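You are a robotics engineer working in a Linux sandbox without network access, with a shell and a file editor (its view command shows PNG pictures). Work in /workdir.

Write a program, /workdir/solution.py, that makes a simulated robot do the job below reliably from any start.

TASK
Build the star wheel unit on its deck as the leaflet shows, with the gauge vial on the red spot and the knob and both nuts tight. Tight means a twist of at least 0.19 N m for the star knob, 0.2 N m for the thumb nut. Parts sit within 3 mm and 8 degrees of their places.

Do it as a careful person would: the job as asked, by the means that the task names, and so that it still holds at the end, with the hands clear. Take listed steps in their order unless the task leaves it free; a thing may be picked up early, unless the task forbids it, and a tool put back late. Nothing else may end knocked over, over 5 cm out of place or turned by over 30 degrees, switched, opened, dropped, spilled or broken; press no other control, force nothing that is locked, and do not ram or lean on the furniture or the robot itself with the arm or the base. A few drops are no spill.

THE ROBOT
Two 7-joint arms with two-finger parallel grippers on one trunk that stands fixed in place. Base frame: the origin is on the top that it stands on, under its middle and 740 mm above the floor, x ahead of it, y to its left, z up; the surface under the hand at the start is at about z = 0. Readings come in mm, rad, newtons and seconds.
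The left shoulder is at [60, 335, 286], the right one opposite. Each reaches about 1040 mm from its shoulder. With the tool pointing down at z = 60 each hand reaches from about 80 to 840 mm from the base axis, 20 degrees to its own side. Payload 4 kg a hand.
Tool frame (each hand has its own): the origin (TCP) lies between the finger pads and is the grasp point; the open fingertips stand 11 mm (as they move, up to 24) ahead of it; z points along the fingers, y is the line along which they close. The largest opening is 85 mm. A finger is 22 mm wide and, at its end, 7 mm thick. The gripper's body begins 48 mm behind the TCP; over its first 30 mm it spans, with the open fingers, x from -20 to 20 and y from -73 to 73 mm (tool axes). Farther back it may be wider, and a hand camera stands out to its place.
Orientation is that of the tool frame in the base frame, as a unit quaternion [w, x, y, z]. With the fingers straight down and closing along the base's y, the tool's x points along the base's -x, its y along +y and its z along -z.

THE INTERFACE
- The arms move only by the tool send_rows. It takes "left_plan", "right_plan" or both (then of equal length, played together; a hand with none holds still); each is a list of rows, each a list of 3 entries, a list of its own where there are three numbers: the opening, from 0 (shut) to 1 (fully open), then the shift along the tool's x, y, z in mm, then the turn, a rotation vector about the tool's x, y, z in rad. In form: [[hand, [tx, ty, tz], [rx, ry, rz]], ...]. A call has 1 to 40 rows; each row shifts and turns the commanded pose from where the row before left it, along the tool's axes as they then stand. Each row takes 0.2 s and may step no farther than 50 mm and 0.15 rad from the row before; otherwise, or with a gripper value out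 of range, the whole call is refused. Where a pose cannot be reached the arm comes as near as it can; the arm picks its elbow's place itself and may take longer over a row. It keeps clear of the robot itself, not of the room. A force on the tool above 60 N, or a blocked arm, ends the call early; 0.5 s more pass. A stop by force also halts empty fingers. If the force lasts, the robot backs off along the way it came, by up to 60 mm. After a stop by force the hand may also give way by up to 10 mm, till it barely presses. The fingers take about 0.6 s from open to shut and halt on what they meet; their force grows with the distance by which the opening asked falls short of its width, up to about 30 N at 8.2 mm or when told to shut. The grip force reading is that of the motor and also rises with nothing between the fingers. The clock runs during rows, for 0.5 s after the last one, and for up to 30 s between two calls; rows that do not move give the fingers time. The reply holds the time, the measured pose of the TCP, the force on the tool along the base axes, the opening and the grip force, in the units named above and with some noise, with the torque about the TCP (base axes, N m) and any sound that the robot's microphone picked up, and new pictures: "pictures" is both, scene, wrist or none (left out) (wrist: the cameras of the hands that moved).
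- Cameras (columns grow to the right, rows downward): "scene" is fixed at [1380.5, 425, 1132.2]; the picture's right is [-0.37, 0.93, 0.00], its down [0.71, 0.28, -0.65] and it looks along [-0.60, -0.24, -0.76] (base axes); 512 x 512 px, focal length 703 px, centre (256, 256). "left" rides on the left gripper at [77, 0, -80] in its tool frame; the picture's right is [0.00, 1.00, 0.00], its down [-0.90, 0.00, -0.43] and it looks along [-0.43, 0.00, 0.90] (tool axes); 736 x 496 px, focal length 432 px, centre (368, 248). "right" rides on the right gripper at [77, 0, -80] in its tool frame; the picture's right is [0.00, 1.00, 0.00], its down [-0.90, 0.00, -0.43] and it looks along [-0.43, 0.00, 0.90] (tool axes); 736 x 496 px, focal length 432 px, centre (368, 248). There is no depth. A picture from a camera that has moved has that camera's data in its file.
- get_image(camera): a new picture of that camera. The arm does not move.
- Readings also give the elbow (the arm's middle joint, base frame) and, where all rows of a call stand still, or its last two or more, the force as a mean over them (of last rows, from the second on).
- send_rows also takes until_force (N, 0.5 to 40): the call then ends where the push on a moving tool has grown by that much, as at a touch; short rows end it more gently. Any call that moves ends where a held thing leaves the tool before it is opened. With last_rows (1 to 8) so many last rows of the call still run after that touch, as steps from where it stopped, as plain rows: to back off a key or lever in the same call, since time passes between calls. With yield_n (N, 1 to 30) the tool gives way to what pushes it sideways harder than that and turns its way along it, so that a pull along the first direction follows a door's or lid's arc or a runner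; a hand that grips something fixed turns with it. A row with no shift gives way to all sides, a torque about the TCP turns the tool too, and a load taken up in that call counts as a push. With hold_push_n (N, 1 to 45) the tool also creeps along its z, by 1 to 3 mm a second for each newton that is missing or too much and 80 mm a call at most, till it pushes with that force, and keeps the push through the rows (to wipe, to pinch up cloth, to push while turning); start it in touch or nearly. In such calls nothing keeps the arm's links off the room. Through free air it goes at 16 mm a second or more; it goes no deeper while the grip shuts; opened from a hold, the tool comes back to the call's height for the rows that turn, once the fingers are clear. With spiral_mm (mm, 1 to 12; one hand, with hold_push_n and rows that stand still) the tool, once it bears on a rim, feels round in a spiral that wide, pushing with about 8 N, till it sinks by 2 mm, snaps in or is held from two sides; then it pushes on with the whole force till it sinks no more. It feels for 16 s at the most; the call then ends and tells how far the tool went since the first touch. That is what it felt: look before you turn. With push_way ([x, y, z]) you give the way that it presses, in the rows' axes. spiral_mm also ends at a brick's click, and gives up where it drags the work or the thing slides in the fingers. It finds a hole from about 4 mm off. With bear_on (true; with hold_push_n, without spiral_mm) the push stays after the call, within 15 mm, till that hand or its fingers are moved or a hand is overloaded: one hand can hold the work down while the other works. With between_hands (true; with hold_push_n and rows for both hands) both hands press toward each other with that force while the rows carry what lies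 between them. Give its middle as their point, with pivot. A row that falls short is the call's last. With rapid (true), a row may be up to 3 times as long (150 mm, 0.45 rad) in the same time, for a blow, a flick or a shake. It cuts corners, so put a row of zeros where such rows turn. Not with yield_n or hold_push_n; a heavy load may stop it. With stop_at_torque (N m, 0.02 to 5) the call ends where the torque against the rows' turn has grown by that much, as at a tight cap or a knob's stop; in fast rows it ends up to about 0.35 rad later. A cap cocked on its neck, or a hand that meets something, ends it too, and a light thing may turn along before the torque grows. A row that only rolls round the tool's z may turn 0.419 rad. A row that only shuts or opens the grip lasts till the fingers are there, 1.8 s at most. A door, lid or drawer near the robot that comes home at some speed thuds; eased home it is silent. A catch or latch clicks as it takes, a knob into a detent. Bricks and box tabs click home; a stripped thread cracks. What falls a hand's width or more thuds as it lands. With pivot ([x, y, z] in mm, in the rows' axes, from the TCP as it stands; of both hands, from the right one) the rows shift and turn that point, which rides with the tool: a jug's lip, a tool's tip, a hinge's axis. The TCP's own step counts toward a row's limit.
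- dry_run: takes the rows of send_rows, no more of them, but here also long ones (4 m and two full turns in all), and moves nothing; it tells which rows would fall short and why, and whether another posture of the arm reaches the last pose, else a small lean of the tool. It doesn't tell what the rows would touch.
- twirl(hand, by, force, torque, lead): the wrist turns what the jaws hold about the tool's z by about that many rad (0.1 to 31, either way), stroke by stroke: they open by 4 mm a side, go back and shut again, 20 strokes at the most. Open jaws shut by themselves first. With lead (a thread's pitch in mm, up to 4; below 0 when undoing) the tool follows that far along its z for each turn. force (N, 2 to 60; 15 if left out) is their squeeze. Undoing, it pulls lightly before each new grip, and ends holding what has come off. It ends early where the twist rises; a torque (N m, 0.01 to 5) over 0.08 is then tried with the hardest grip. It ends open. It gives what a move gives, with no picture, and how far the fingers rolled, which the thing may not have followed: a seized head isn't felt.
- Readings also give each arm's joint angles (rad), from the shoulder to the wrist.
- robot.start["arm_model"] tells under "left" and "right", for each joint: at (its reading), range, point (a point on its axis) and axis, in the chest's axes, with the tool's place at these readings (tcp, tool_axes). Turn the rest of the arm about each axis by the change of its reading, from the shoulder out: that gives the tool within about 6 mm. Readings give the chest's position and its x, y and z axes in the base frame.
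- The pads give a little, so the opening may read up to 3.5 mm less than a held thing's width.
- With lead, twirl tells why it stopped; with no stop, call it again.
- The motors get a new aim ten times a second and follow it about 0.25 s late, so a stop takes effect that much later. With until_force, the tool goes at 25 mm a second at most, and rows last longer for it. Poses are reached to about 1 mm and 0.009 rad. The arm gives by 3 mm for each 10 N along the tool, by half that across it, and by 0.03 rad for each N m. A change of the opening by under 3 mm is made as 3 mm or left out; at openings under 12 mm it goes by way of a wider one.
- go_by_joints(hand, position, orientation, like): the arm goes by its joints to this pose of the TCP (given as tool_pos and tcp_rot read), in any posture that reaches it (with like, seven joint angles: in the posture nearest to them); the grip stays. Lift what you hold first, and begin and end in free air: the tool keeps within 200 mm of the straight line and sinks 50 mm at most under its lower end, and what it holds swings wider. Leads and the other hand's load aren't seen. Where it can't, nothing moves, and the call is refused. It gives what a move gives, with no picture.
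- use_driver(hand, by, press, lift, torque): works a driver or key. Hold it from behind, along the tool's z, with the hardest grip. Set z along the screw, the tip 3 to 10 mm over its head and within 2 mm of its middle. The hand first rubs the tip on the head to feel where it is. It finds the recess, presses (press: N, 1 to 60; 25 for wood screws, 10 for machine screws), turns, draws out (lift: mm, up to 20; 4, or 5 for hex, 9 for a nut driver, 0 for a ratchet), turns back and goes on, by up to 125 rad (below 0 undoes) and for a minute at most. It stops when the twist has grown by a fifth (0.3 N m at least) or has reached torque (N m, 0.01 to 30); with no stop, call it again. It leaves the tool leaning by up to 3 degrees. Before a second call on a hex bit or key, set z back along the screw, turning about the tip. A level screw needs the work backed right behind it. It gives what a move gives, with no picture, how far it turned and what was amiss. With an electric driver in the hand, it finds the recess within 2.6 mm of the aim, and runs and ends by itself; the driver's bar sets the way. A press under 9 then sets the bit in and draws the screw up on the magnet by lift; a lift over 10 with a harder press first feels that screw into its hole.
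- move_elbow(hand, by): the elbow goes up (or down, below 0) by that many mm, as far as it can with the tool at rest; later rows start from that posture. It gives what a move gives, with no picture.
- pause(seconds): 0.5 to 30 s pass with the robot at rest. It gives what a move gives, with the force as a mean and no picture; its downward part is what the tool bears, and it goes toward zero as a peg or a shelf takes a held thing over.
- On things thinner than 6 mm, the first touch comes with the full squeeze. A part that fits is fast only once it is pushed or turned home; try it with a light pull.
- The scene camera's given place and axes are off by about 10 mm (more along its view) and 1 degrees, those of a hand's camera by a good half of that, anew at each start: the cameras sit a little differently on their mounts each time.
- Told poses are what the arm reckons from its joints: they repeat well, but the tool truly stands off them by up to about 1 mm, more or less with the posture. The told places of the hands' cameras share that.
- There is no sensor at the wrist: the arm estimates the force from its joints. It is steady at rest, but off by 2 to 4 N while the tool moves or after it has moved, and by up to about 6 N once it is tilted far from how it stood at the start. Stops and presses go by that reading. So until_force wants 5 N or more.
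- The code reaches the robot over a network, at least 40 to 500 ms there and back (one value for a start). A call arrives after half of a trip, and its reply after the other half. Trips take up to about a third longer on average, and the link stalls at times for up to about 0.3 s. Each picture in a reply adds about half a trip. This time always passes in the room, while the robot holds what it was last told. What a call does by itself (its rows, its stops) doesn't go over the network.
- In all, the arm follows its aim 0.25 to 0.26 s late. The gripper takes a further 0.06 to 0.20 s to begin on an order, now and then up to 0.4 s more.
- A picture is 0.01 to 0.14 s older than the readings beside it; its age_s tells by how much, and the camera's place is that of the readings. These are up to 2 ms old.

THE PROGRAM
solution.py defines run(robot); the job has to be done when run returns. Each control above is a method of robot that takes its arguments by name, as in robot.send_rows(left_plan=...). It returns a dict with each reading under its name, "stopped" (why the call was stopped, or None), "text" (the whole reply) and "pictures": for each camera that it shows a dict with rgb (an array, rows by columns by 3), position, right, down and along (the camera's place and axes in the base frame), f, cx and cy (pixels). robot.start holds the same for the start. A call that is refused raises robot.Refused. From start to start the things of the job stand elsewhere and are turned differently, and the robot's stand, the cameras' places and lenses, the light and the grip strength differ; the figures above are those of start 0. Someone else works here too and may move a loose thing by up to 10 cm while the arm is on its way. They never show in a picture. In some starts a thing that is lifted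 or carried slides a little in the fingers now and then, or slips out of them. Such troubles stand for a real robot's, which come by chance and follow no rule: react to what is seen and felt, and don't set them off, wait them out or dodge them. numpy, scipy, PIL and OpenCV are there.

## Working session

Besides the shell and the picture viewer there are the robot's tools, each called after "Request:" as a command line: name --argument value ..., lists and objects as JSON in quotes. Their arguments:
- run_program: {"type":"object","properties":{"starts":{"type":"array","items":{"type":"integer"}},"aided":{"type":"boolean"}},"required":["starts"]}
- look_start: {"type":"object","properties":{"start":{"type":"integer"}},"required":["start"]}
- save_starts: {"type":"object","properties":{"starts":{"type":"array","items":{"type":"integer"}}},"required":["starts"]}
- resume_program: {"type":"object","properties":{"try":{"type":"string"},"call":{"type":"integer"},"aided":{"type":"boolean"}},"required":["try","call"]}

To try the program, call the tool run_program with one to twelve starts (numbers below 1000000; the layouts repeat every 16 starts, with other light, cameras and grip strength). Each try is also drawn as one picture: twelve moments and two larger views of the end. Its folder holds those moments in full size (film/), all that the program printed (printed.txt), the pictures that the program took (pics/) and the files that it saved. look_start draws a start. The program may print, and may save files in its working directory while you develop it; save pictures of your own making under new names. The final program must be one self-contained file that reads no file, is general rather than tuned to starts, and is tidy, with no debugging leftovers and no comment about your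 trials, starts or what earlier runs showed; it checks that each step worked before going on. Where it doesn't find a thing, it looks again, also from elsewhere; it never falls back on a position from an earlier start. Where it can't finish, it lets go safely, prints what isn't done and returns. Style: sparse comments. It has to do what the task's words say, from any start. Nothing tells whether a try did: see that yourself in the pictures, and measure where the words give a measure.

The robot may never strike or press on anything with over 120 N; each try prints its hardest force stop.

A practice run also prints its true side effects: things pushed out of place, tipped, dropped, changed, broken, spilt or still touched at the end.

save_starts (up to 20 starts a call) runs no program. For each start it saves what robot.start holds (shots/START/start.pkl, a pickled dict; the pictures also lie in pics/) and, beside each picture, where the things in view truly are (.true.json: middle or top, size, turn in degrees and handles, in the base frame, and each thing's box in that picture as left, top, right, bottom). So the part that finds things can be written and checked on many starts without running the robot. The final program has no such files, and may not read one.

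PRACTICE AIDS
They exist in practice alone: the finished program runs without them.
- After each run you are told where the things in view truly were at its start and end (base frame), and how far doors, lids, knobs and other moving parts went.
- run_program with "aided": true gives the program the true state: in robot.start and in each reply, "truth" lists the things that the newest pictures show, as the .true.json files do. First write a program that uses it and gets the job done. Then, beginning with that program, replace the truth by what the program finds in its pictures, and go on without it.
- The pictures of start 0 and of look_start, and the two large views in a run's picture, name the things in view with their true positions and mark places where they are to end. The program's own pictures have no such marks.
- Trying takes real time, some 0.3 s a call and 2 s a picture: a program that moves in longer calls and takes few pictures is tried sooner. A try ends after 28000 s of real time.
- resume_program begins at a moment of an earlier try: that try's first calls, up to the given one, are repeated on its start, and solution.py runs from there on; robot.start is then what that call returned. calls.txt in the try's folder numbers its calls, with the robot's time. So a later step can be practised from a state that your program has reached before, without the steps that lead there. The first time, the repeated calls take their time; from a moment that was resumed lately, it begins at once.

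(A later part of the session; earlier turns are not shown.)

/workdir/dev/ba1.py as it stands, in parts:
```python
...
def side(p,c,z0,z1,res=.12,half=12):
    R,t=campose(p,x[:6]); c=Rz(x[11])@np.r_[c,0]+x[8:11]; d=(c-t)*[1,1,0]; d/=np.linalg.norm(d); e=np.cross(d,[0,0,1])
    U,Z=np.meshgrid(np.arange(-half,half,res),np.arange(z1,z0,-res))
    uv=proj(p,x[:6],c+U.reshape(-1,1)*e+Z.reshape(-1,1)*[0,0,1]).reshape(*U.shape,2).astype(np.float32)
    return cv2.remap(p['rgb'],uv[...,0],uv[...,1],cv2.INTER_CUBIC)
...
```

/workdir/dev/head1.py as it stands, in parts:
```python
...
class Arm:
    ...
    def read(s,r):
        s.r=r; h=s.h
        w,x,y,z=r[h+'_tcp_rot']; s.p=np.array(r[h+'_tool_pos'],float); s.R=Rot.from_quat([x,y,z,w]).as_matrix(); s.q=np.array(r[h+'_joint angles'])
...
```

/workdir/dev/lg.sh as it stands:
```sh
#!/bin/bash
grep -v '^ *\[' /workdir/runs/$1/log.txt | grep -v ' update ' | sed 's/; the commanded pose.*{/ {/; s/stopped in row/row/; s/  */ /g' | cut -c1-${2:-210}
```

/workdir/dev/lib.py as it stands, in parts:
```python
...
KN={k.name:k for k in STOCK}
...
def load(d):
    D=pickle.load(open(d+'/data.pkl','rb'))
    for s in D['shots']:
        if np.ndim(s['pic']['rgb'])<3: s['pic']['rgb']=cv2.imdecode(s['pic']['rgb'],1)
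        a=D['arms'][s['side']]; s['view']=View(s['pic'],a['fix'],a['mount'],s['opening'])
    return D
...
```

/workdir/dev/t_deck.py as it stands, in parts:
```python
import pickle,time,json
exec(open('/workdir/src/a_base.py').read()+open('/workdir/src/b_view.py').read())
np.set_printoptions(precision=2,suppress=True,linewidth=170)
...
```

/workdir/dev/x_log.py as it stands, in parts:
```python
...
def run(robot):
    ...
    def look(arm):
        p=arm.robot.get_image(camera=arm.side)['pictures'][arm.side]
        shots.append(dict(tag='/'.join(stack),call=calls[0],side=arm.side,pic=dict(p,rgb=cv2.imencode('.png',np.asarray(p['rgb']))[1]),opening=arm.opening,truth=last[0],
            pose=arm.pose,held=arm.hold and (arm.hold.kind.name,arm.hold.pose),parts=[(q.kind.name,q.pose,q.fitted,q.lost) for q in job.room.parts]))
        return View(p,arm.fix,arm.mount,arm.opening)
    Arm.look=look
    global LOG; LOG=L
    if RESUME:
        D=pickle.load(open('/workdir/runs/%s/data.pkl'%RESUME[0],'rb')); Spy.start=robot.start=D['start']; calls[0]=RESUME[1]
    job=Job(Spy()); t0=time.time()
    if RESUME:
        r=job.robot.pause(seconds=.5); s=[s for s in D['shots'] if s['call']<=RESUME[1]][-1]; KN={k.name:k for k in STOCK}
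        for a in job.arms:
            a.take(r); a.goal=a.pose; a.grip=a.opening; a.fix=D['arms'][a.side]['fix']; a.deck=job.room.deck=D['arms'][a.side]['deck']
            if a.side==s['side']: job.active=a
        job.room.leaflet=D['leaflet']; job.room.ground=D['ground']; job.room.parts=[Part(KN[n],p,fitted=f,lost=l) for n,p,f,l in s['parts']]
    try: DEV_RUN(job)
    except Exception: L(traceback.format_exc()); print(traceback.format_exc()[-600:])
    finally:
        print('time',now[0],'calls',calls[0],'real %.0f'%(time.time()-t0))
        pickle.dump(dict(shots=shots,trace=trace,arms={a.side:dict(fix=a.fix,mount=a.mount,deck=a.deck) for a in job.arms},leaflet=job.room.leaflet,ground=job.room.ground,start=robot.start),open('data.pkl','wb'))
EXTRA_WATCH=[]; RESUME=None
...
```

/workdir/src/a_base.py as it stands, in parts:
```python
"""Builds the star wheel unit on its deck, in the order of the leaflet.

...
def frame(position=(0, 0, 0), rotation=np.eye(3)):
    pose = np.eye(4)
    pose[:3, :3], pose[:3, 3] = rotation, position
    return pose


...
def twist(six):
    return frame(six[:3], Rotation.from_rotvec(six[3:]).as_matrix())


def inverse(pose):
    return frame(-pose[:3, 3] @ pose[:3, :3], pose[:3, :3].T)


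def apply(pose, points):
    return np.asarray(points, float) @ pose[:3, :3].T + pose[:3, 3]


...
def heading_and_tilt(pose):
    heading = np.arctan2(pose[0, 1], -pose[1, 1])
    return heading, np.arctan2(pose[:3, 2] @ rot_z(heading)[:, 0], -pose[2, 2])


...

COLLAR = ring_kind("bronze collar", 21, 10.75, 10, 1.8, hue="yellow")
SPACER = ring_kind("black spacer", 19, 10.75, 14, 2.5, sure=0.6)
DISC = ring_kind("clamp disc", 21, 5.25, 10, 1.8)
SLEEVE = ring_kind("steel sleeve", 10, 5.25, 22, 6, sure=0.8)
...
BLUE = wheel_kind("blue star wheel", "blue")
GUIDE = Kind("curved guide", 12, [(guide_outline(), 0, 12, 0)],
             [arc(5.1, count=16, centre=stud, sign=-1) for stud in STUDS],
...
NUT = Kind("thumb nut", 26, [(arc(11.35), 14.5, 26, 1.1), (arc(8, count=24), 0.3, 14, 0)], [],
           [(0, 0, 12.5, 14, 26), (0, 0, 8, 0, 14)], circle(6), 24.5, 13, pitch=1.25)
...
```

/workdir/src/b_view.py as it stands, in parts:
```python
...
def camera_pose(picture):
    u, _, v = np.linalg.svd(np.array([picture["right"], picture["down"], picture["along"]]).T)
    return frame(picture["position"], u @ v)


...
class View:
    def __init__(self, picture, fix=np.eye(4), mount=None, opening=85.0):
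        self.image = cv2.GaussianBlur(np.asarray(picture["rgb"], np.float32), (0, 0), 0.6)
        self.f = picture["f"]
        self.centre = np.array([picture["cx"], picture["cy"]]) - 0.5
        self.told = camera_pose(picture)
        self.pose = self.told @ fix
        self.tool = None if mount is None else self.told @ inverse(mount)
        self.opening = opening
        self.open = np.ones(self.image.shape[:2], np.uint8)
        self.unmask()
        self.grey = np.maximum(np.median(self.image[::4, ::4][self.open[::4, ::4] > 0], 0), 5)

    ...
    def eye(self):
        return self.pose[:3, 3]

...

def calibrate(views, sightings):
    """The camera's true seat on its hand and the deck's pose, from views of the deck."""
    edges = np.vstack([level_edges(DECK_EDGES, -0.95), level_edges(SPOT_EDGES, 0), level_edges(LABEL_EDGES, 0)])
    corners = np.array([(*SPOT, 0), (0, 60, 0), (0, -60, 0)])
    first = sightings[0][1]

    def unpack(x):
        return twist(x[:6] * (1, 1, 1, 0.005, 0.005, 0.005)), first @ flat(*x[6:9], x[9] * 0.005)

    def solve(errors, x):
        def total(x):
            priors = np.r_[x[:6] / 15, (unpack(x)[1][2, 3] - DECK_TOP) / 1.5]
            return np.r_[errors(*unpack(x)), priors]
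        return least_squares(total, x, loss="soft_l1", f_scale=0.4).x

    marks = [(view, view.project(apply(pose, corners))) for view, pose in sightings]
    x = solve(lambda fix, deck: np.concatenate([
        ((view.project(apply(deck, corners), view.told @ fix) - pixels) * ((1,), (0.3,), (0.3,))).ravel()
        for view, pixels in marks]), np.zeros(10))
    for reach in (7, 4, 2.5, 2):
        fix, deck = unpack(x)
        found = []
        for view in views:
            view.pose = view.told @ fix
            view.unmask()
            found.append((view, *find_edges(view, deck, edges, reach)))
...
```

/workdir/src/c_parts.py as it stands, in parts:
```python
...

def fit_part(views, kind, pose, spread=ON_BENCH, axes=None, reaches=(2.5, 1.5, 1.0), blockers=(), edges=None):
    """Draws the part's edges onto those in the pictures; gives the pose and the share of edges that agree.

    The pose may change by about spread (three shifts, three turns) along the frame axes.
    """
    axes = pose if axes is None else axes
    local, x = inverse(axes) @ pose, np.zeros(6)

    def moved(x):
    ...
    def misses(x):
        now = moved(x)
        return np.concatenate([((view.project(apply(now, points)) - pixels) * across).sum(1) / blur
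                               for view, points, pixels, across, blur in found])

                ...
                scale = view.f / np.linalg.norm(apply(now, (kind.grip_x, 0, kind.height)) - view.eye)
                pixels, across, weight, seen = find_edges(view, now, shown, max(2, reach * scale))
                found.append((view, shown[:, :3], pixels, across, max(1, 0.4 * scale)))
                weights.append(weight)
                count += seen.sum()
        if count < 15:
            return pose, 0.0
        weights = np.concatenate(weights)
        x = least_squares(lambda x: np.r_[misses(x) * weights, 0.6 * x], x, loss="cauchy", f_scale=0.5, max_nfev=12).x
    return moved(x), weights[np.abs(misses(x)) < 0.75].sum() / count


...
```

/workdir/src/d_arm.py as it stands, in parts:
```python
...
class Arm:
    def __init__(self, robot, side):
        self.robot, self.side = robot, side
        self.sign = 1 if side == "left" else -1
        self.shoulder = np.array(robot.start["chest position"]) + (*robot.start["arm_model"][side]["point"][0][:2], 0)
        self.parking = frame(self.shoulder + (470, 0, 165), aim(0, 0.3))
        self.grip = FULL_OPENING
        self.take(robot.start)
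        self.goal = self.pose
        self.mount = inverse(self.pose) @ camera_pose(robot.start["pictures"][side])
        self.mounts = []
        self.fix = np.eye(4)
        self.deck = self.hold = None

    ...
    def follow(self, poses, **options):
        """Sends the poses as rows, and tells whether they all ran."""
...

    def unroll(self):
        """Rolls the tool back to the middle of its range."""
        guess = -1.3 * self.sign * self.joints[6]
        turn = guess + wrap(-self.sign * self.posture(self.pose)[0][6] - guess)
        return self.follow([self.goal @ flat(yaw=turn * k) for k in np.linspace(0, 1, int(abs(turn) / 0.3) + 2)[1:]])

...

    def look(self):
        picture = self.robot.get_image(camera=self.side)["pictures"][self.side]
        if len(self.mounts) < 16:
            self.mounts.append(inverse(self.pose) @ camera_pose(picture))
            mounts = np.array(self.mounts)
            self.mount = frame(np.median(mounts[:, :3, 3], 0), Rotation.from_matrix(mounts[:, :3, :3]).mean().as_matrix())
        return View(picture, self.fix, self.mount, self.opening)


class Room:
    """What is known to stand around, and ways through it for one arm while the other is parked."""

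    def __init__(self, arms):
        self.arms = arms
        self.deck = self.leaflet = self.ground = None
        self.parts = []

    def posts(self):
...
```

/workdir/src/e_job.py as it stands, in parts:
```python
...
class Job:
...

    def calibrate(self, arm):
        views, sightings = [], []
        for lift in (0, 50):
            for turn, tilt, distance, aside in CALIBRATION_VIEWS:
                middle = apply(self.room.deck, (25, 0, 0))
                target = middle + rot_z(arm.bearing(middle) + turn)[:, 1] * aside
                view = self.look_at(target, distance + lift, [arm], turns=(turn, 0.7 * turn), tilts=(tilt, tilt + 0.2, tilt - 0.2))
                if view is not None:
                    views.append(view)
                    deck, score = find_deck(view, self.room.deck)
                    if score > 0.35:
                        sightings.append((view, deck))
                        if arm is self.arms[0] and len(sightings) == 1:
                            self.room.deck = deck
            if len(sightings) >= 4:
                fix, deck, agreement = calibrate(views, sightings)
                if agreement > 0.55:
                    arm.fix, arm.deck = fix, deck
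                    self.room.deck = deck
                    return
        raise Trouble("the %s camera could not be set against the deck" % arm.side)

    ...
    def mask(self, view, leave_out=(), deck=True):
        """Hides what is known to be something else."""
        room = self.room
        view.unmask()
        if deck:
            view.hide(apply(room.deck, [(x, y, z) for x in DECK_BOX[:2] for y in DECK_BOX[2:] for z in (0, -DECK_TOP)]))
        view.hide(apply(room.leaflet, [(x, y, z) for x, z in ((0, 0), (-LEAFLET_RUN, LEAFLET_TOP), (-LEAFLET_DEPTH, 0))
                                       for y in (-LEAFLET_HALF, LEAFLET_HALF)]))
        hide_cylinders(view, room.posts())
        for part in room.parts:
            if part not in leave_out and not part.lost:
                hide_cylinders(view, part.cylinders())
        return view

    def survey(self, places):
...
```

```bash
cd /workdir; cat > /tmp/a.py <<'E'
exec(open('/workdir/dev/lib.py').read())
D=pickle.load(open('/workdir/runs/023_start49/data.pkl','rb'))
tr={c:(n,k,r) for c,n,k,r in D['trace']}
print(tr[D['shots'][0]['call']][2].keys(), D['shots'][0]['pic'].keys())
for s in D['shots'][:60]:
    n,k,r=tr[s['call']]; side=s['side']
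    if side+'_tcp_rot' in r:
        w,x,y,z=r[side+'_tcp_rot']; p=frame(r[side+'_tool_pos'],Rotation.from_quat([x,y,z,w]).as_matrix())
    else: p=s['pose']
    m=inverse(p)@camera_pose(s['pic']); m0=inverse(s['pose'])@camera_pose(s['pic'])
    print(s['call'],side[0],s['tag'][:22].ljust(22),m[:3,3],m0[:3,3],np.degrees(Rotation.from_matrix(m[:3,:3]).as_rotvec()),'%.2f %.2f'%heading_and_tilt(p),p[:3,3].round(),s['pic'].get('age_s'))
E
python /tmp/a.py
```

```text
dict_keys(['stopped', 'taken']) dict_keys(['position', 'right', 'down', 'along', 'f', 'cx', 'cy', 'age_s', 'rgb'])
5 l                        [ 76.89  -0.67 -79.69] [ 76.89  -0.67 -79.69] [-20.01 -20.08  88.45] 0.00 0.30 [530. 330. 450.] 0.028
6 r                        [ 77.33  -0.39 -80.07] [ 77.33  -0.39 -80.07] [-19.96 -19.96  88.35] 0.00 0.30 [ 530. -330.  451.] 0.049
9 l                        [ 76.3   -1.11 -79.93] [ 76.3   -1.11 -79.93] [-20.06 -19.92  88.4 ] -0.55 0.45 [519.  51. 247.] 0.036
11 l                        [ 76.08  -0.65 -79.64] [ 76.08  -0.65 -79.64] [-20.02 -19.97  88.37] -1.17 0.60 [590. 106. 170.] 0.025
14 l                        [ 75.68   0.29 -79.09] [ 75.68   0.29 -79.09] [-19.93 -19.93  88.43] -1.98 0.00 [480.  24. 154.] 0.035
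16 l                        [ 76.68  -0.63 -79.77] [ 76.68  -0.63 -79.77] [-20.1  -19.99  88.46] -0.42 -0.00 [617.  85. 158.] 0.024
18 l                        [ 76.56  -0.88 -79.3 ] [ 76.56  -0.88 -79.3 ] [-19.94 -19.96  88.35] -0.69 -0.00 [528. -58. 158.] 0.027
20 l                        [ 77.85  -0.41 -79.5 ] [ 77.85  -0.41 -79.5 ] [-20.03 -20.06  88.31] 0.86 0.00 [519.  91. 153.] 0.049
25 l                        [ 76.87  -1.26 -79.05] [ 76.87  -1.26 -79.05] [-20.01 -20.06  88.41] 0.06 0.60 [496. -44. 170.] 0.021
28 r                        [ 77.     0.33 -79.94] [ 77.     0.33 -79.94] [-19.93 -20.1   88.48] 0.63 0.45 [521.   6. 247.] 0.038
31 r                        [ 77.27   0.11 -79.79] [ 77.27   0.11 -79.79] [-20.09 -20.09  88.29] 0.01 0.60 [495.  96. 170.] 0.02
33 r                        [ 77.02  -0.45 -80.22] [ 77.02  -0.45 -80.22] [-20.07 -19.9   88.36] -0.79 0.00 [529. -36. 154.] 0.023
35 r                        [ 77.09  -0.06 -79.74] [ 77.09  -0.06 -79.74] [-19.94 -20.1   88.44] 0.76 0.00 [526. 113. 159.] 0.022
37 r                        [ 77.19  -0.26 -79.77] [ 77.19  -0.26 -79.77] [-20.15 -20.08  88.29] 0.49 0.00 [625. -24. 159.] 0.022
39 r                        [ 77.36   0.14 -79.91] [ 77.36   0.14 -79.91] [-19.93 -20.09  88.38] 2.05 0.00 [484.  24. 154.] 0.041
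48 r                        [ 77.04   0.02 -79.69] [ 77.04   0.02 -79.69] [-19.91 -20.14  88.34] 1.24 0.61 [600. -48. 170.] 0.045
62 l take_stock             [ 75.49   0.08 -79.87] [ 75.49   0.08 -79.87] [-19.97 -19.85  88.35] -2.49 0.45 [252. 154. 346.] 0.051
72 r take_stock             [ 76.84   0.44 -80.23] [ 76.84   0.44 -80.23] [-19.88 -19.94  88.42] 2.49 0.45 [ 251. -152.  345.] 0.04
80 r take_stock             [ 77.     0.31 -80.19] [ 77.     0.31 -80.19] [-19.9  -20.    88.27] 0.66 0.45 [482.  -2. 346.] 0.046
84 l take_stock             [ 76.5   -1.27 -79.41] [ 76.5   -1.27 -79.41] [-20.05 -19.98  88.27] -0.26 0.45 [556. 200. 346.] 0.032
86 l take_stock             [ 76.4   -1.14 -79.64] [ 76.4   -1.14 -79.64] [-20.   -19.93  88.4 ] -0.26 0.45 [795. 140. 344.] 0.045
88 l take_stock             [ 76.34  -1.43 -80.15] [ 76.34  -1.43 -80.15] [-19.95 -19.96  88.36] -0.50 0.65 [738. -40. 331.] 0.045
91 r fetch/close_look       [ 77.22   0.13 -79.74] [ 77.22   0.13 -79.74] [-20.01 -20.1   88.4 ] 0.34 0.50 [509. 202.  59.] 0.024
94 r fetch/close_look       [ 77.19  -0.09 -79.76] [ 77.19  -0.09 -79.76] [-20.01 -20.11  88.41] 0.34 0.50 [508. 202.  58.] 0.031
102 r fetch                  [ 77.28  -0.01 -79.87] [ 77.28  -0.01 -79.87] [-19.89 -20.07  88.4 ] 0.35 0.50 [508. 201.  28.] 0.024
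105 r place/lower/check_hold [ 76.92  -0.31 -80.22] [ 76.92  -0.31 -80.22] [-20.   -19.85  88.38] -1.04 0.49 [550.   2. 138.] 0.04
114 r place/confirm          [ 76.71  -0.37 -79.94] [ 76.71  -0.37 -79.94] [-20.05 -19.89  88.41] -1.05 0.50 [550.   2. 153.] 0.034
120 l fetch/close_look       [ 76.89  -1.07 -79.96] [ 76.89  -1.07 -79.96] [-20.03 -19.99  88.29] -0.53 0.26 [801. 128.  66.] 0.047
125 l fetch/close_look       [ 76.1   -0.96 -78.54] [ 76.1   -0.96 -78.54] [-20.16 -20.01  88.37] -0.53 0.26 [802. 129.  67.] 0.032
133 l fetch                  [ 76.18  -0.97 -79.42] [ 76.18  -0.97 -79.42] [-20.   -19.91  88.41] -0.53 0.26 [802. 128.  36.] 0.035
136 l place/lower/check_hold [ 76.65  -1.23 -79.16] [ 76.65  -1.23 -79.16] [-20.1  -19.92  88.36] -0.08 0.25 [549.   2. 146.] 0.036
145 l place/confirm          [ 77.01  -1.28 -79.37] [ 77.01  -1.28 -79.37] [-20.02 -19.9   88.35] -0.08 0.25 [548.   2. 161.] 0.031
148 r fetch/close_look       [ 77.12   0.19 -80.1 ] [ 77.12   0.19 -80.1 ] [-20.01 -20.05  88.32] 1.20 0.00 [285. 253.  58.] 0.024
153 r fetch/close_look       [ 77.27   0.31 -80.73] [ 77.27   0.31 -80.73] [-19.79 -19.93  88.34] 1.20 -0.01 [284. 252.  60.] 0.022
162 r fetch                  [ 77.14   0.42 -80.11] [ 77.14   0.42 -80.11] [-19.95 -20.08  88.42] 1.21 -0.00 [284. 252.  26.] 0.037
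165 r place/lower/check_hold [ 77.17  -0.06 -80.  ] [ 77.17  -0.06 -80.  ] [-20.   -19.96  88.38] 0.53 -0.00 [551.   2. 138.] 0.021
172 r place/confirm          [ 77.48   0.16 -80.13] [ 77.48   0.16 -80.13] [-19.97 -20.12  88.34] 0.52 -0.01 [550.   1. 152.] 0.045
176 l fetch/close_look       [ 76.05  -1.29 -79.23] [ 76.05  -1.29 -79.23] [-20.15 -19.95  88.29] -0.45 0.50 [831. -42.  67.] 0.042
181 l fetch/close_look       [ 76.48  -0.99 -79.54] [ 76.48  -0.99 -79.54] [-20.1  -20.04  88.41] -0.46 0.50 [833. -44.  68.] 0.044
192 l fetch                  [ 76.14  -0.93 -79.71] [ 76.14  -0.93 -79.71] [-20.04 -19.93  88.43] -0.45 0.50 [833. -44.  35.] 0.032
195 l place/lower/check_hold [ 75.73  -0.06 -80.  ] [ 75.73  -0.06 -80.  ] [-19.95 -19.93  88.34] -1.91 0.49 [553.   2. 146.] 0.045
204 l place/confirm          [ 75.54   0.05 -79.65] [ 75.54   0.05 -79.65] [-20.02 -19.95  88.25] -1.91 0.50 [552.   3. 161.] 0.021
206 l fetch/close_look       [ 76.13  -0.27 -79.48] [ 76.13  -0.27 -79.48] [-19.97 -20.01  88.43] -1.22 0.00 [ 262. -221.   66.] 0.042
209 l fetch/close_look       [ 75.85  -0.71 -79.24] [ 75.85  -0.71 -79.24] [-20.13 -19.87  88.3 ] -1.22 0.00 [ 259. -218.   66.] 0.032
218 l fetch                  [ 75.88  -0.68 -78.98] [ 75.88  -0.68 -78.98] [-19.95 -19.95  88.27] -1.22 0.00 [ 259. -218.   28.] 0.021
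221 l place/lower/check_hold [ 76.41  -1.49 -79.33] [ 76.41  -1.49 -79.33] [-20.05 -19.88  88.32] -0.53 -0.00 [477.  78.  96.] 0.026
229 l place/lower/check_hold [ 76.69  -1.13 -79.3 ] [ 76.69  -1.13 -79.3 ] [-20.11 -19.98  88.34] -0.53 -0.00 [478.  77.  76.] 0.042
239 l place/confirm          [ 76.57  -0.86 -79.37] [ 76.57  -0.86 -79.37] [-19.95 -20.06  88.41] -0.52 0.00 [476.  76. 111.] 0.05
241 l fetch/close_look       [ 76.97  -0.81 -79.27] [ 76.97  -0.81 -79.27] [-20.04 -20.01  88.37] -0.28 0.00 [561. 185.  69.] 0.024
246 l fetch/close_look       [ 76.7   -1.04 -79.27] [ 76.7   -1.04 -79.27] [-20.03 -20.02  88.38] -0.28 0.00 [561. 184.  69.] 0.033
257 l fetch                  [ 76.84  -1.21 -79.4 ] [ 76.84  -1.21 -79.4 ] [-20.04 -19.97  88.45] -0.28 0.00 [561. 184.  31.] 0.042
260 l place/lower/check_hold [ 77.54  -0.88 -79.22] [ 77.54  -0.88 -79.22] [-20.03 -20.08  88.32] 0.26 0.00 [621.  78.  98.] 0.045
269 l place/confirm          [ 77.65  -1.02 -78.89] [ 77.65  -1.02 -78.89] [-20.07 -20.07  88.33] 0.26 0.01 [622.  75. 116.] 0.043
271 l fetch/close_look       [ 77.26  -1.27 -79.61] [ 77.26  -1.27 -79.61] [-19.99 -19.99  88.42] 0.13 -0.00 [ 234. -108.   56.] 0.035
274 l fetch/close_look       [ 77.55  -0.83 -79.55] [ 77.55  -0.83 -79.55] [-20.09 -20.06  88.37] 0.13 -0.00 [ 234. -107.   56.] 0.029
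285 l fetch                  [ 77.11  -0.94 -79.39] [ 77.11  -0.94 -79.39] [-20.01 -20.01  88.36] 0.12 0.00 [ 234. -107.   24.] 0.024
288 l place/lower/check_hold [ 77.08  -1.11 -78.95] [ 77.08  -1.11 -78.95] [-20.04 -20.04  88.38] -0.00 0.01 [551. 102.  91.] 0.047
298 l place/confirm          [ 77.3   -0.96 -79.41] [ 77.3   -0.96 -79.41] [-20.12 -20.    88.37] 0.00 0.00 [550. 101. 107.] 0.023
300 l fetch/close_look       [ 77.07  -1.25 -79.45] [ 77.07  -1.25 -79.45] [-20.02 -20.06  88.35] -0.03 0.00 [406. -34.  71.] 0.027
303 l fetch/close_look       [ 77.1   -0.78 -79.41] [ 77.1   -0.78 -79.41] [-20.03 -20.04  88.37] -0.03 -0.00 [406. -36.  73.] 0.025
```

```bash
cd /workdir; cat > /tmp/a.py <<'E'
exec(open('/workdir/dev/lib.py').read())
D=pickle.load(open('/workdir/runs/023_start49/data.pkl','rb'))
tr={c:(n,k,r) for c,n,k,r in D['trace']}
s=D['shots'][10]; print({k:v for k,v in s['pic'].items() if k!='rgb'}); print(tr[s['call']-1][2]); print(tr[s['call']])
# offsets in base frame
for r in sorted(glob.glob('/workdir/runs/023*')):
    D=pickle.load(open(r+'/data.pkl','rb'))
    for side in ('left','right'):
        S=[s for s in D['shots'] if s['side']==side]
        d=np.array([camera_pose(s['pic'])[:3,3]-apply(s['pose'],(77,0,-80)) for s in S])
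        rv=np.degrees([Rotation.from_matrix((inverse(s['pose'])@camera_pose(s['pic']))[:3,:3]).as_rotvec() for s in S])
        print(r[-2:],side,len(S),d.mean(0),d.std(0),rv.mean(0),rv.std(0))
E
python /tmp/a.py
```

```text
{'position': array([513.3,  95.6, 279.4]), 'right': array([ 0.01, -1.  , -0.01]), 'down': array([-0.99, -0.01, -0.15]), 'along': array([ 0.15,  0.01, -0.99]), 'f': 432.0, 'cx': 368.0, 'cy': 248.0, 'age_s': 0.02}
{'stopped': None, 'time_s': 76.3, 'left_tool_pos': [530.5, 329.9, 450.2], 'left_tcp_rot': [0.0, 0.989, 0.0, 0.148], 'left_ft_force': [0.8, -0.2, -0.5], 'left_wrist_torque': [0.05, 0.06, 0.1], 'left_opening': 85.1, 'left_grasp_force': 0.2, 'left_joint angles': [0.314, 0.164, 0.403, 1.272, -0.087, 1.422, 0.075], 'left_elbow': [129.0, 313.9, 701.0], 'right_tool_pos': [494.7, 96.2, 169.9], 'right_tcp_rot': [-0.004, 0.955, 0.003, 0.296], 'right_ft_force': [-1.9, -0.8, 0.4], 'right_wrist_torque': [0.26, -0.17, 0.06], 'right_opening': 85.1, 'right_grasp_force': 0.0, 'right_joint angles': [1.251, 0.658, 0.374, 1.618, 0.475, 0.599, -1.339], 'right_elbow': [147.1, -86.0, 616.9], "right joints allow a turn about the tool's z of": [2.967, -4.887], 'chest position': [0.1, -0.0, 285.7], 'chest axes': [[1.0, 0.0, 0.0], [0.0, 1.0, 0.0], [0.0, 0.0, 1.0]]}
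('get_image', {'camera': 'right'}, {'stopped': None, 'taken': ''})
48 left 119 [-0.36  0.64 -0.53] [0.19 0.2  0.2 ] [-19.97 -19.99  88.29] [0.06 0.05 0.04]
48 right 97 [0.02 0.17 0.02] [0.18 0.19 0.18] [-19.95 -20.    88.3 ] [0.05 0.05 0.05]
49 left 94 [ 0.22  1.06 -0.72] [0.19 0.22 0.24] [-20.04 -19.99  88.36] [0.06 0.07 0.05]
49 right 47 [0.2  0.15 0.04] [0.24 0.28 0.22] [-19.97 -20.03  88.36] [0.08 0.08 0.06]
51 left 145 [-0.24 -0.83 -0.61] [0.23 0.22 0.23] [-19.98 -19.96  88.38] [0.05 0.06 0.05]
51 right 94 [-0.18 -0.19  0.08] [0.22 0.22 0.22] [-19.99 -19.98  88.38] [0.06 0.07 0.06]
57 left 142 [ 0.73  0.93 -0.71] [0.25 0.27 0.26] [-19.99 -19.99  88.43] [0.07 0.06 0.07]
57 right 88 [ 0.25 -0.04  0.14] [0.28 0.25 0.25] [-19.97 -19.97  88.46] [0.07 0.06 0.06]
62 left 123 [ 0.97 -0.35 -0.76] [0.17 0.21 0.2 ] [-20.04 -20.04  88.37] [0.06 0.07 0.05]
62 right 12 [ 0.21 -0.3   0.07] [0.17 0.22 0.14] [-19.97 -20.07  88.37] [0.06 0.05 0.05]
63 left 70 [ 0.84 -0.14 -0.61] [0.21 0.21 0.21] [-19.94 -19.96  88.35] [0.06 0.06 0.06]
63 right 46 [ 0.16 -0.23  0.05] [0.2  0.19 0.2 ] [-20.01 -19.96  88.36] [0.07 0.06 0.06]
```

```bash
cd /workdir; cat > /tmp/a.py <<'E'
exec(open('/workdir/dev/lib.py').read())
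import re
for r in sorted(glob.glob('/workdir/runs/017*')+glob.glob('/workdir/runs/023*')):
    D=pickle.load(open(r+'/data.pkl','rb')); tr={c:(n,k,x) for c,n,k,x in D['trace']}
    S=[s for s in D['shots'] if 'check_hold' in s['tag']]
    for s in S:
        k=KN[s['held'][0]]; side=s['side']
        if k is SLEEVE or k is NUT: continue
        out=[]
        for c in range(s['call']+1,s['call']+14):
            if c not in tr or tr[c][0]!='send_rows': break
            x=tr[c][2]
            if 'until_force' in tr[c][1]:
                w,a,b,z=x[side+'_tcp_rot']; p=frame(x[side+'_tool_pos'],Rotation.from_quat([a,b,z,w]).as_matrix())@s['held'][1]
                out.append('%.1f%s'%(p[2,3]-12,'*' if x['stopped'] else ''))
        print(r[-2:],k.name,out)
E
python /tmp/a.py | sort -k2,3 -s | awk '{k=$2$3$4; if(k!=p) printf "\n"; p=k; printf "%s; ", $0}' | sed 's/bronze collar//g; s/star wheel//g; s/black spacer//g; s/curved guide//g' | tr -d "'"
```

```text
Traceback (most recent call last):
  File "/tmp/a.py", line 4, in <module>
    D=pickle.load(open(r+'/data.pkl','rb')); tr={c:(n,k,x) for c,n,k,x in D['trace']}
                                                                          ~^^^^^^^^^
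KeyError: 'trace'
```

```bash
cd /workdir; sed -i "s#glob.glob('/workdir/runs/017\*')+##" /tmp/a.py; python /tmp/a.py | sort -k2,3 -s | awk '{k=$2$3; if(k!=p) printf "\n"; p=k; printf "%s; ", $0}' | tr -d "'"; echo; dev/lg.sh 017_start33 220 | grep -A12 'fetch.*disc' | cut -c1-250; grep -E 'check_hold|lower' runs/017_start33/log.txt | tail -6 | sed 's/  */ /g' | sed 's/.*change/change/'
```

```text
48 black spacer [30.6]; 49 black spacer [32.3]; 51 black spacer [33.0]; 57 black spacer [32.0]; 62 black spacer [32.4]; 63 black spacer [31.3*]; 
48 blue star wheel [45.4]; 49 blue star wheel [45.3]; 51 blue star wheel [45.3*]; 57 blue star wheel [44.7]; 62 blue star wheel [44.4]; 63 blue star wheel [46.6*]; 
48 bronze collar [3.2*]; 49 bronze collar [0.2*]; 51 bronze collar [-0.5]; 57 bronze collar [-0.9]; 62 bronze collar [63.8*, 64.9*]; 62 bronze collar [1.2*]; 63 bronze collar [-0.7]; 
63 clamp disc [67.5]; 
49 curved guide [31.9*, 22.7*]; 51 curved guide [22.3]; 57 curved guide [32.2*, 31.6*]; 57 curved guide [32.8*, 21.8]; 62 curved guide [42.5*, 32.0*]; 62 curved guide [32.0*, 31.9*]; 62 curved guide [32.0*, 31.8*]; 62 curved guide [30.6*, 30.7*]; 62 curved guide [31.6*, 31.4*]; 62 curved guide [21.4]; 63 curved guide [24.3]; 
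63 red gauge vial [39.6, 39.5, 0.1*]; 
63 star knob [-11.9]; 63 star knob [88.3*]; 
48 white star wheel [9.4]; 49 white star wheel [9.1*]; 51 white star wheel [9.4]; 57 white star wheel [9.1*]; 62 white star wheel [9.4]; 63 white star wheel [9.6]; 
1136.9 #492 fetch left clamp disc head -0.77 tilt 0.00 spare 16 cost 0.00 -> open 41.6 f [-1.4 -1.1 -1.3] change [0. 0. 0.] [0. 0. 0.] at [ 532.53 -130.4 43.88] TRUE [534.0, -131.0, 45.0] yaw 71.0 tilt 0
1140.0 #494 check_hold left seat[ 0. 0. 68.] [550.97 0.66 79.95] -> open 41.6 f [-0.1 -2.6 -1.6] change [ 0.02 0.02 -0.03] [ 0.07 -0.03 0. ] at [551.73 1. 114.64] TRUE [552.0, 0.0, 115.0] yaw 85.0 tilt 0
1144.9 #499 STOP send_rows row 4 (left hand): the force on the tool changed by as much as was asked {'until_force': 8}
1146.2 #500 STOP send_rows row 4 (left hand): the force on the tool changed by as much as was asked {'until_force': 8}
1147.0 #502 check_hold left seat[ 0. 0. 68.] [550.97 0.66 79.95] -> open 41.6 f [-1.2 -0.4 -1.6] change [-1.31 1.15 0.97] [10.48 11.92 0.01] at [551.01 0.8 106.55] TRUE [552.0, 0.0, 107.0] yaw 84.0 tilt 16
1152.3 #507 STOP send_rows row 3 (left hand): the force on the tool changed by as much as was asked {'until_force': 8}
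1153.6 #508 STOP send_rows row 3 (left hand): the force on the tool changed by as much as was asked {'until_force': 8}
1154.4 #510 check_hold left seat[ 0. 0. 68.] [550.97 0.66 79.95] -> open 41.6 f [-1. -1.6 -2.2] change [-1.5 1.35 1.16] [12.79 14.56 0.02] at [551.9 0.29 107.81] TRUE [553.0, 0.0, 109.0] yaw 84.0 tilt 4
1159.9 #515 lower left seat[ 0. 0. 68.] [550.97 0.66 79.95] -> open 41.6 f [-2.3 -0.3 3.6] change [-1.5 1.35 1.16] [12.79 14.56 0.02] at [549.41 -0.15 85.15] TRUE [550.0, 0.0, 86.0] yaw 84.0 tilt 1
1163.8 #519 confirm left clamp disc [550.97 0.66 84.95] 12 TRUE [550.0, 0.0, 85.0] yaw 84.0 tilt 0 -> 
1163.8 #519 choose -> left star knob head -1.08 tilt 0.00 spare 16 cost 0.00 
1167.2 #521 close_look left star knob [305.9 19.09 14.13] 16 TRUE [305.0, 18.0, 14.0] yaw 54.0 tilt 0 -> 1.46 
1170.8 #526 close_look left star knob [305.78 19.18 14.12] 16 TRUE [305.0, 18.0, 14.0] yaw 54.0 tilt 0 -> 0.15 
change [ 0.02 0.02 -0.03] [ 0.07 -0.03 0. ] at [551.73 1. 114.64] TRUE [552.0, 0.0, 115.0] yaw 85.0 tilt 0
change [-1.31 1.15 0.97] [10.48 11.92 0.01] at [551.01 0.8 106.55] TRUE [552.0, 0.0, 107.0] yaw 84.0 tilt 16
change [-1.5 1.35 1.16] [12.79 14.56 0.02] at [551.9 0.29 107.81] TRUE [553.0, 0.0, 109.0] yaw 84.0 tilt 4
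change [-1.5 1.35 1.16] [12.79 14.56 0.02] at [549.41 -0.15 85.15] TRUE [550.0, 0.0, 86.0] yaw 84.0 tilt 1
change [ 0.03 -0.03 0.03] [ 0.03 0. -0.01] at [551.78 1.4 125.54] TRUE [552.0, 1.0, 126.0] yaw 85.0 tilt 1
change [ 0.03 -0.03 0.03] [ 0.03 0. -0.01] at [549.28 0.16 113.54] TRUE [550.0, 0.0, 114.0] yaw 85.0 tilt 0
```

```bash
cd /workdir; dev/lg.sh 023_start48 230 | grep -B5 -A3 'slipped' | cut -c1-230; dev/lg.sh 023_start63 230 | grep -B4 -A3 'slipped' | cut -c1-230; cat > /tmp/a.py <<'E'
exec(open('/workdir/dev/lib.py').read())
for r in ('48','63'):
    D=pickle.load(open('/workdir/runs/023_start%s/data.pkl'%r,'rb')); T=D['trace']
    for i,(c,n,k,x) in enumerate(T):
        if x.get('stopped') and ('le' in x['stopped'] and 'held' in x['stopped'] or 'left the' in x['stopped'] or 'slip' in x['stopped']):
            for c,n,k,x in T[i-2:i+1]:
                if n=='send_rows':
                    side='left' if 'left_plan' in k else 'right'
                    print(r,c,len(k[side+'_plan']),x['time_s'],x[side+'_tool_pos'],x[side+'_opening'],x['stopped'],x.get('heard'))
            print(np.array([q[1] for q in k[side+'_plan']])[:8])
E
python /tmp/a.py
```

```text
 363.0 #213 choose -> left steel sleeve head -1.20 tilt 0.26 spare 16 cost 0.55 
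 369.7 #215 close_look left steel sleeve [ 615.85 -120.2 9.14] 0 TRUE [617.0, -121.0, 11.0] yaw 154.0 tilt 0 -> 1.31 
 372.2 #219 close_look left steel sleeve [ 615.65 -120.21 9.15] 0 TRUE [617.0, -121.0, 11.0] yaw 154.0 tilt 0 -> 0.20 
 378.7 #225 fetch left steel sleeve head -1.20 tilt 0.26 spare 16 cost 0.55 -> open 20.1 grip 41 f [-0.1 -0.7 -0.2] change [0. 0. 0.] [0. 0. 0.] at [ 615.04 -121.47 49.28] TRUE [617.0, -121.0, 51.0] yaw 154.0 tilt 0
 380.1 #226 STOP send_rows row 4 (left hand): the held thing left the tool {}
 380.1 #226 travel !! the steel sleeve slipped out of the fingers
 380.1 #226 place !! the steel sleeve slipped out of the fingers
 380.1 #226 seek: steel sleeve [ 615.3 -118.3 11. ] 0 TRUE [649.0, -142.0, 10.0] yaw -106.0 tilt 90
 475.4 #286 seek !! the steel sleeve was not found again
 475.4 #286 seek: steel sleeve [ 615.3 -118.3 11. ] 0 TRUE [652.0, -134.0, 10.0] yaw 74.0 tilt 90
 259.9 #131 choose -> left black spacer head -0.77 tilt 0.00 spare 16 cost 0.00 
 274.2 #137 close_look left black spacer [479.51 -74.55 6.17] -0 TRUE [478.0, -74.0, 7.0] yaw 21.0 tilt 0 -> 0.76 
 277.7 #142 close_look left black spacer [479.35 -74.62 6.19] -0 TRUE [478.0, -74.0, 7.0] yaw 21.0 tilt 0 -> 0.18 
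 289.2 #154 STOP send_rows row 4 (left hand): the held thing left the tool {}
 289.2 #154 fetch !! the black spacer slipped out of the fingers
 289.2 #154 seek: black spacer [478.5 -74.6 7. ] 0 TRUE [478.0, -73.0, 7.0] yaw 21.0 tilt 0
 291.4 #156 seek black spacer [478.61 -73.54 7.01] -0 TRUE [478.0, -73.0, 7.0] yaw 21.0 tilt 0 -> 
 291.4 #156 choose -> left black spacer head -0.77 tilt 0.00 spare 16 cost 0.00 
--
 827.2 #398 close_look right thumb nut [ 448.29 -237.96 13.02] -0 TRUE [447.0, -238.0, 13.0] yaw -103.0 tilt 0 -> 0.25 
 836.2 #407 fetch right thumb nut head 0.23 tilt 0.00 spare 16 cost 0.00 -> open 24.8 grip 23 f [-1.7 -0.4 0.6] change [0. 0. 0.] [0. 0. 0.] at [ 447.76 -238.42 53.53] TRUE [447.0, -239.0, 54.0] yaw -103.0 tilt 0
 838.9 #408 STOP send_rows row 10 (right hand): the held thing left the tool {}
 838.9 #408 SOUND ['heard: thud']
 838.9 #408 travel !! the thumb nut slipped out of the fingers
 838.9 #408 place !! the thumb nut slipped out of the fingers
 838.9 #408 seek: thumb nut [ 433.8 -114.5 13. ] 0 TRUE [440.0, -147.0, 15.0] yaw -58.0 tilt 5
 840.5 #410 seek thumb nut [ 441.5 -148.3 13.01] 0 TRUE [440.0, -148.0, 13.0] yaw -58.0 tilt 0 -> 
 840.5 #410 choose -> right thumb nut head 0.44 tilt 0.00 spare 16 cost 0.00 
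48 225 4 378.7 [614.9, -118.5, 70.7] 20.1 None None
48 226 17 380.1 [615.3, -118.3, 149.7] 0.0 stopped in row 4 (left hand): the held thing left the tool; the commanded pose is now the measured one None
[[  6.81   0.   -25.58]
 [  6.81   0.   -25.58]
 [  6.81   0.   -25.58]
 [  0.     0.     0.  ]
 [-24.12  -1.97  -6.42]
 [-23.92  -1.53  -6.37]
 [-23.71  -1.1   -6.31]
 [-23.51  -0.66  -6.26]]
63 152 1 287.7 [479.7, -74.1, 24.6] 37.5 None None
63 154 4 289.2 [478.5, -74.6, 65.3] 0.0 stopped in row 4 (left hand): the held thing left the tool; the commanded pose is now the measured one None
[[  0.   0. -10.]
 [  0.   0. -10.]
 [  0.   0. -10.]
 [  0.   0. -10.]]
63 407 4 836.2 [448.0, -238.5, 77.4] 24.8 None None
63 408 26 838.9 [433.8, -114.5, 164.6] 0.0 stopped in row 10 (right hand): the held thing left the tool; the commanded pose is now the measured one thud
[[  0.     0.   -29.26]
 [  0.     0.   -29.26]
 [  0.     0.   -29.26]
 [  0.     0.     0.  ]
 [  5.46 -21.27   0.  ]
 [  5.35 -21.61   0.  ]
 [  5.24 -21.95   0.  ]
 [  5.12 -22.29   0.  ]]
```

```bash
cd /workdir; python - <<'E'
import re
def sub(path,a,b,n=1):
    s=open(path).read(); assert s.count(a)>=1,(path,a); open(path,'w').write(s.replace(a,b) if n==0 else s.replace(a,b,n))
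B='src/b_view.py'
sub(B,'''    def __init__(self, picture, fix=np.eye(4), mount=None, opening=85.0):''','''    def __init__(self, picture, tool=None, mount=None, opening=85.0):''')
sub(B,'''        self.told = camera_pose(picture)
        self.pose = self.told @ fix
        self.tool = None if mount is None else self.told @ inverse(mount)
        self.opening = opening
''','''        self.pose = camera_pose(picture) if tool is None else tool @ mount
        self.tool, self.opening = tool, opening
''')
sub(B,'''def calibrate(views, sightings):
    """The camera's true seat on its hand and the deck's pose, from views of the deck."""''','''def calibrate(told_mount, views, sightings):
    """The camera's true seat on its hand and the deck's pose, from views of the deck."""''')
sub(B,'''        return twist(x[:6] * (1, 1, 1, 0.005, 0.005, 0.005)), first''','''        return told_mount @ twist(x[:6] * (1, 1, 1, 0.005, 0.005, 0.005)), first''')
s=open(B).read(); i=s.index('def calibrate('); s=s[:i]+s[i:].replace('view.told @ fix','view.tool @ mount').replace('fix, deck','mount, deck'); open(B,'w').write(s)
C='src/c_parts.py'
sub(C,'''        x = least_squares(lambda x: np.r_[misses(x) * weights, 0.6 * x], x, loss="cauchy", f_scale=0.5, max_nfev=12).x
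''','''        x = robust_step(lambda x: misses(x) * weights, x)
''')
sub(C,'''def fit_part(''','''def robust_step(misses, start):
    """The numbers near 0 that bring most of the misses to 0, for misses that are about linear near start."""
    first, unit = misses(start), np.eye(len(start))
    slopes = np.array([(misses(start + 0.01 * step) - first) / 0.01 for step in unit]).T
    first, x = first - slopes @ start, start
    for scale in (1.5, 1.0, 0.7, 0.5, 0.5, 0.5, 0.5, 0.5):
        trusted = slopes.T / (1 + ((first + slopes @ x) / scale) ** 2)
        x = np.linalg.solve(trusted @ slopes + 0.36 * unit, -trusted @ first)
    return x


def fit_part(''')
D='src/d_arm.py'
sub(D,'''        self.mounts = []
        self.fix = np.eye(4)
''','')
s=open(D).read(); i=s.index('    def look(self):'); j=s.index('class Room:')
s=s[:i]+'''    def look(self):
        self.follow([self.goal], pictures="wrist")
        return View(self.reply["pictures"][self.side], self.pose, self.mount, self.opening)


'''+s[j:]; open(D,'w').write(s)
sub(D,'''    def unroll(self):''','''    def feel_in(self):
        """Presses down and feels round in a spiral till the held part sinks in."""
        self.follow([self.goal] * 3, hold_push_n=7, spiral_mm=4, push_way=(-self.goal[2, :3]).tolist())

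    def unroll(self):''')
E_='src/e_job.py'
sub(E_,'''                fix, deck, agreement = calibrate(views, sightings)''','''                mount, deck, agreement = calibrate(arm.mount, views, sightings)''')
sub(E_,'''arm.fix, arm.deck = fix, deck''','''arm.mount, arm.deck = mount, deck''')
X='dev/x_log.py'
sub(X,'''        p=arm.robot.get_image(camera=arm.side)['pictures'][arm.side]
''','''        v=real_look(arm); p=arm.reply['pictures'][arm.side]
''')
sub(X,'''        return View(p,arm.fix,arm.mount,arm.opening)
    Arm.look=look''','''        return v
    real_look=Arm.look; Arm.look=look''')
sub(X,"a.fix=D['arms'][a.side]['fix']","a.mount=D['arms'][a.side]['mount']")
sub(X,"dict(fix=a.fix,mount=a.mount,deck=a.deck)","dict(mount=a.mount,deck=a.deck)")
L='dev/lib.py'
sub(L,"""    for s in D['shots']:
        if np.ndim""","""    for a in D['arms'].values():
        if 'fix' in a: a['mount']=frame((77,0,-80),a['mount'][:3,:3])@a.pop('fix')
    for s in D['shots']:
        if np.ndim""")
sub(L,"View(s['pic'],a['fix'],a['mount'],s['opening'])","View(s['pic'],s['pose'],a['mount'],s['opening'])")
sub(L,"a.fix=D['arms'][a.side]['fix']","a.mount=D['arms'][a.side]['mount']")
E
grep -n "told\|fix" src/*.py; cat dev/t_hold.py | head -40
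```

```text
src/b_view.py:226:def calibrate(told_mount, views, sightings):
src/b_view.py:233:        return told_mount @ twist(x[:6] * (1, 1, 1, 0.005, 0.005, 0.005)), first @ flat(*x[6:9], x[9] * 0.005)
exec(open('/workdir/dev/lib.py').read())
for d in ['010_start0','011_start0','011_start8','012_start8','013_start8']:
    try: D=load('/workdir/runs/'+d)
    except Exception as e: print(d,e); continue
    print(d)
    part=hold=None
    for s in D['shots']:
        tag=s['tag'].split(' ')[0]
        if tag not in('hover','gripped','held','down'): continue
        k=KN[s['tag'].split(' ',1)[1]]; v=s['view']
        c=[t for t in s['truth'] if t['name']==k.name]
        if not c: continue
        t=min(c,key=lambda t:np.linalg.norm(np.array(t['centre'])-v.tool[:3,3]))
        t0=time.time()
        if tag=='hover':
            T=from_truth(t); prior=shifted(T.pose,(2,-2,0))
            P=find_parts([v],k,T.grip_point,45,0.3,[prior]); part=P[0]
            print(' %-16s hover score %.2f'%(k.name,part.score),'err',(part.grip_point-T.grip_point)[:2],[round(p.score,2) for p in P[1:]],'%.1fs'%(time.time()-t0))
        elif tag=='gripped':
            hold=Hold(v,part); print('     gripped n',len(hold.edges),'moved',(v.tool@hold.pose)[:3,3]-part.pose[:3,3],'tool y %.2f'%apply(hold.pose,(k.grip_x,0,0))[1])
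        elif hold:
            sh=hold.update(v); ch=inverse(hold.first)@hold.pose; now=v.tool@hold.pose
            print('     ',tag,'share %.2f'%sh,'change',ch[:3,3],Rotation.from_matrix(ch[:3,:3]).as_rotvec()*57.3,'vs truth',apply(now,(82.5 if k is GUIDE else 0,0,k.height/2))-t['centre'],'tilt %.1f'%(lean_of(now)*57.3),t['tilt'],'%.1fs'%(time.time()-t0))
```

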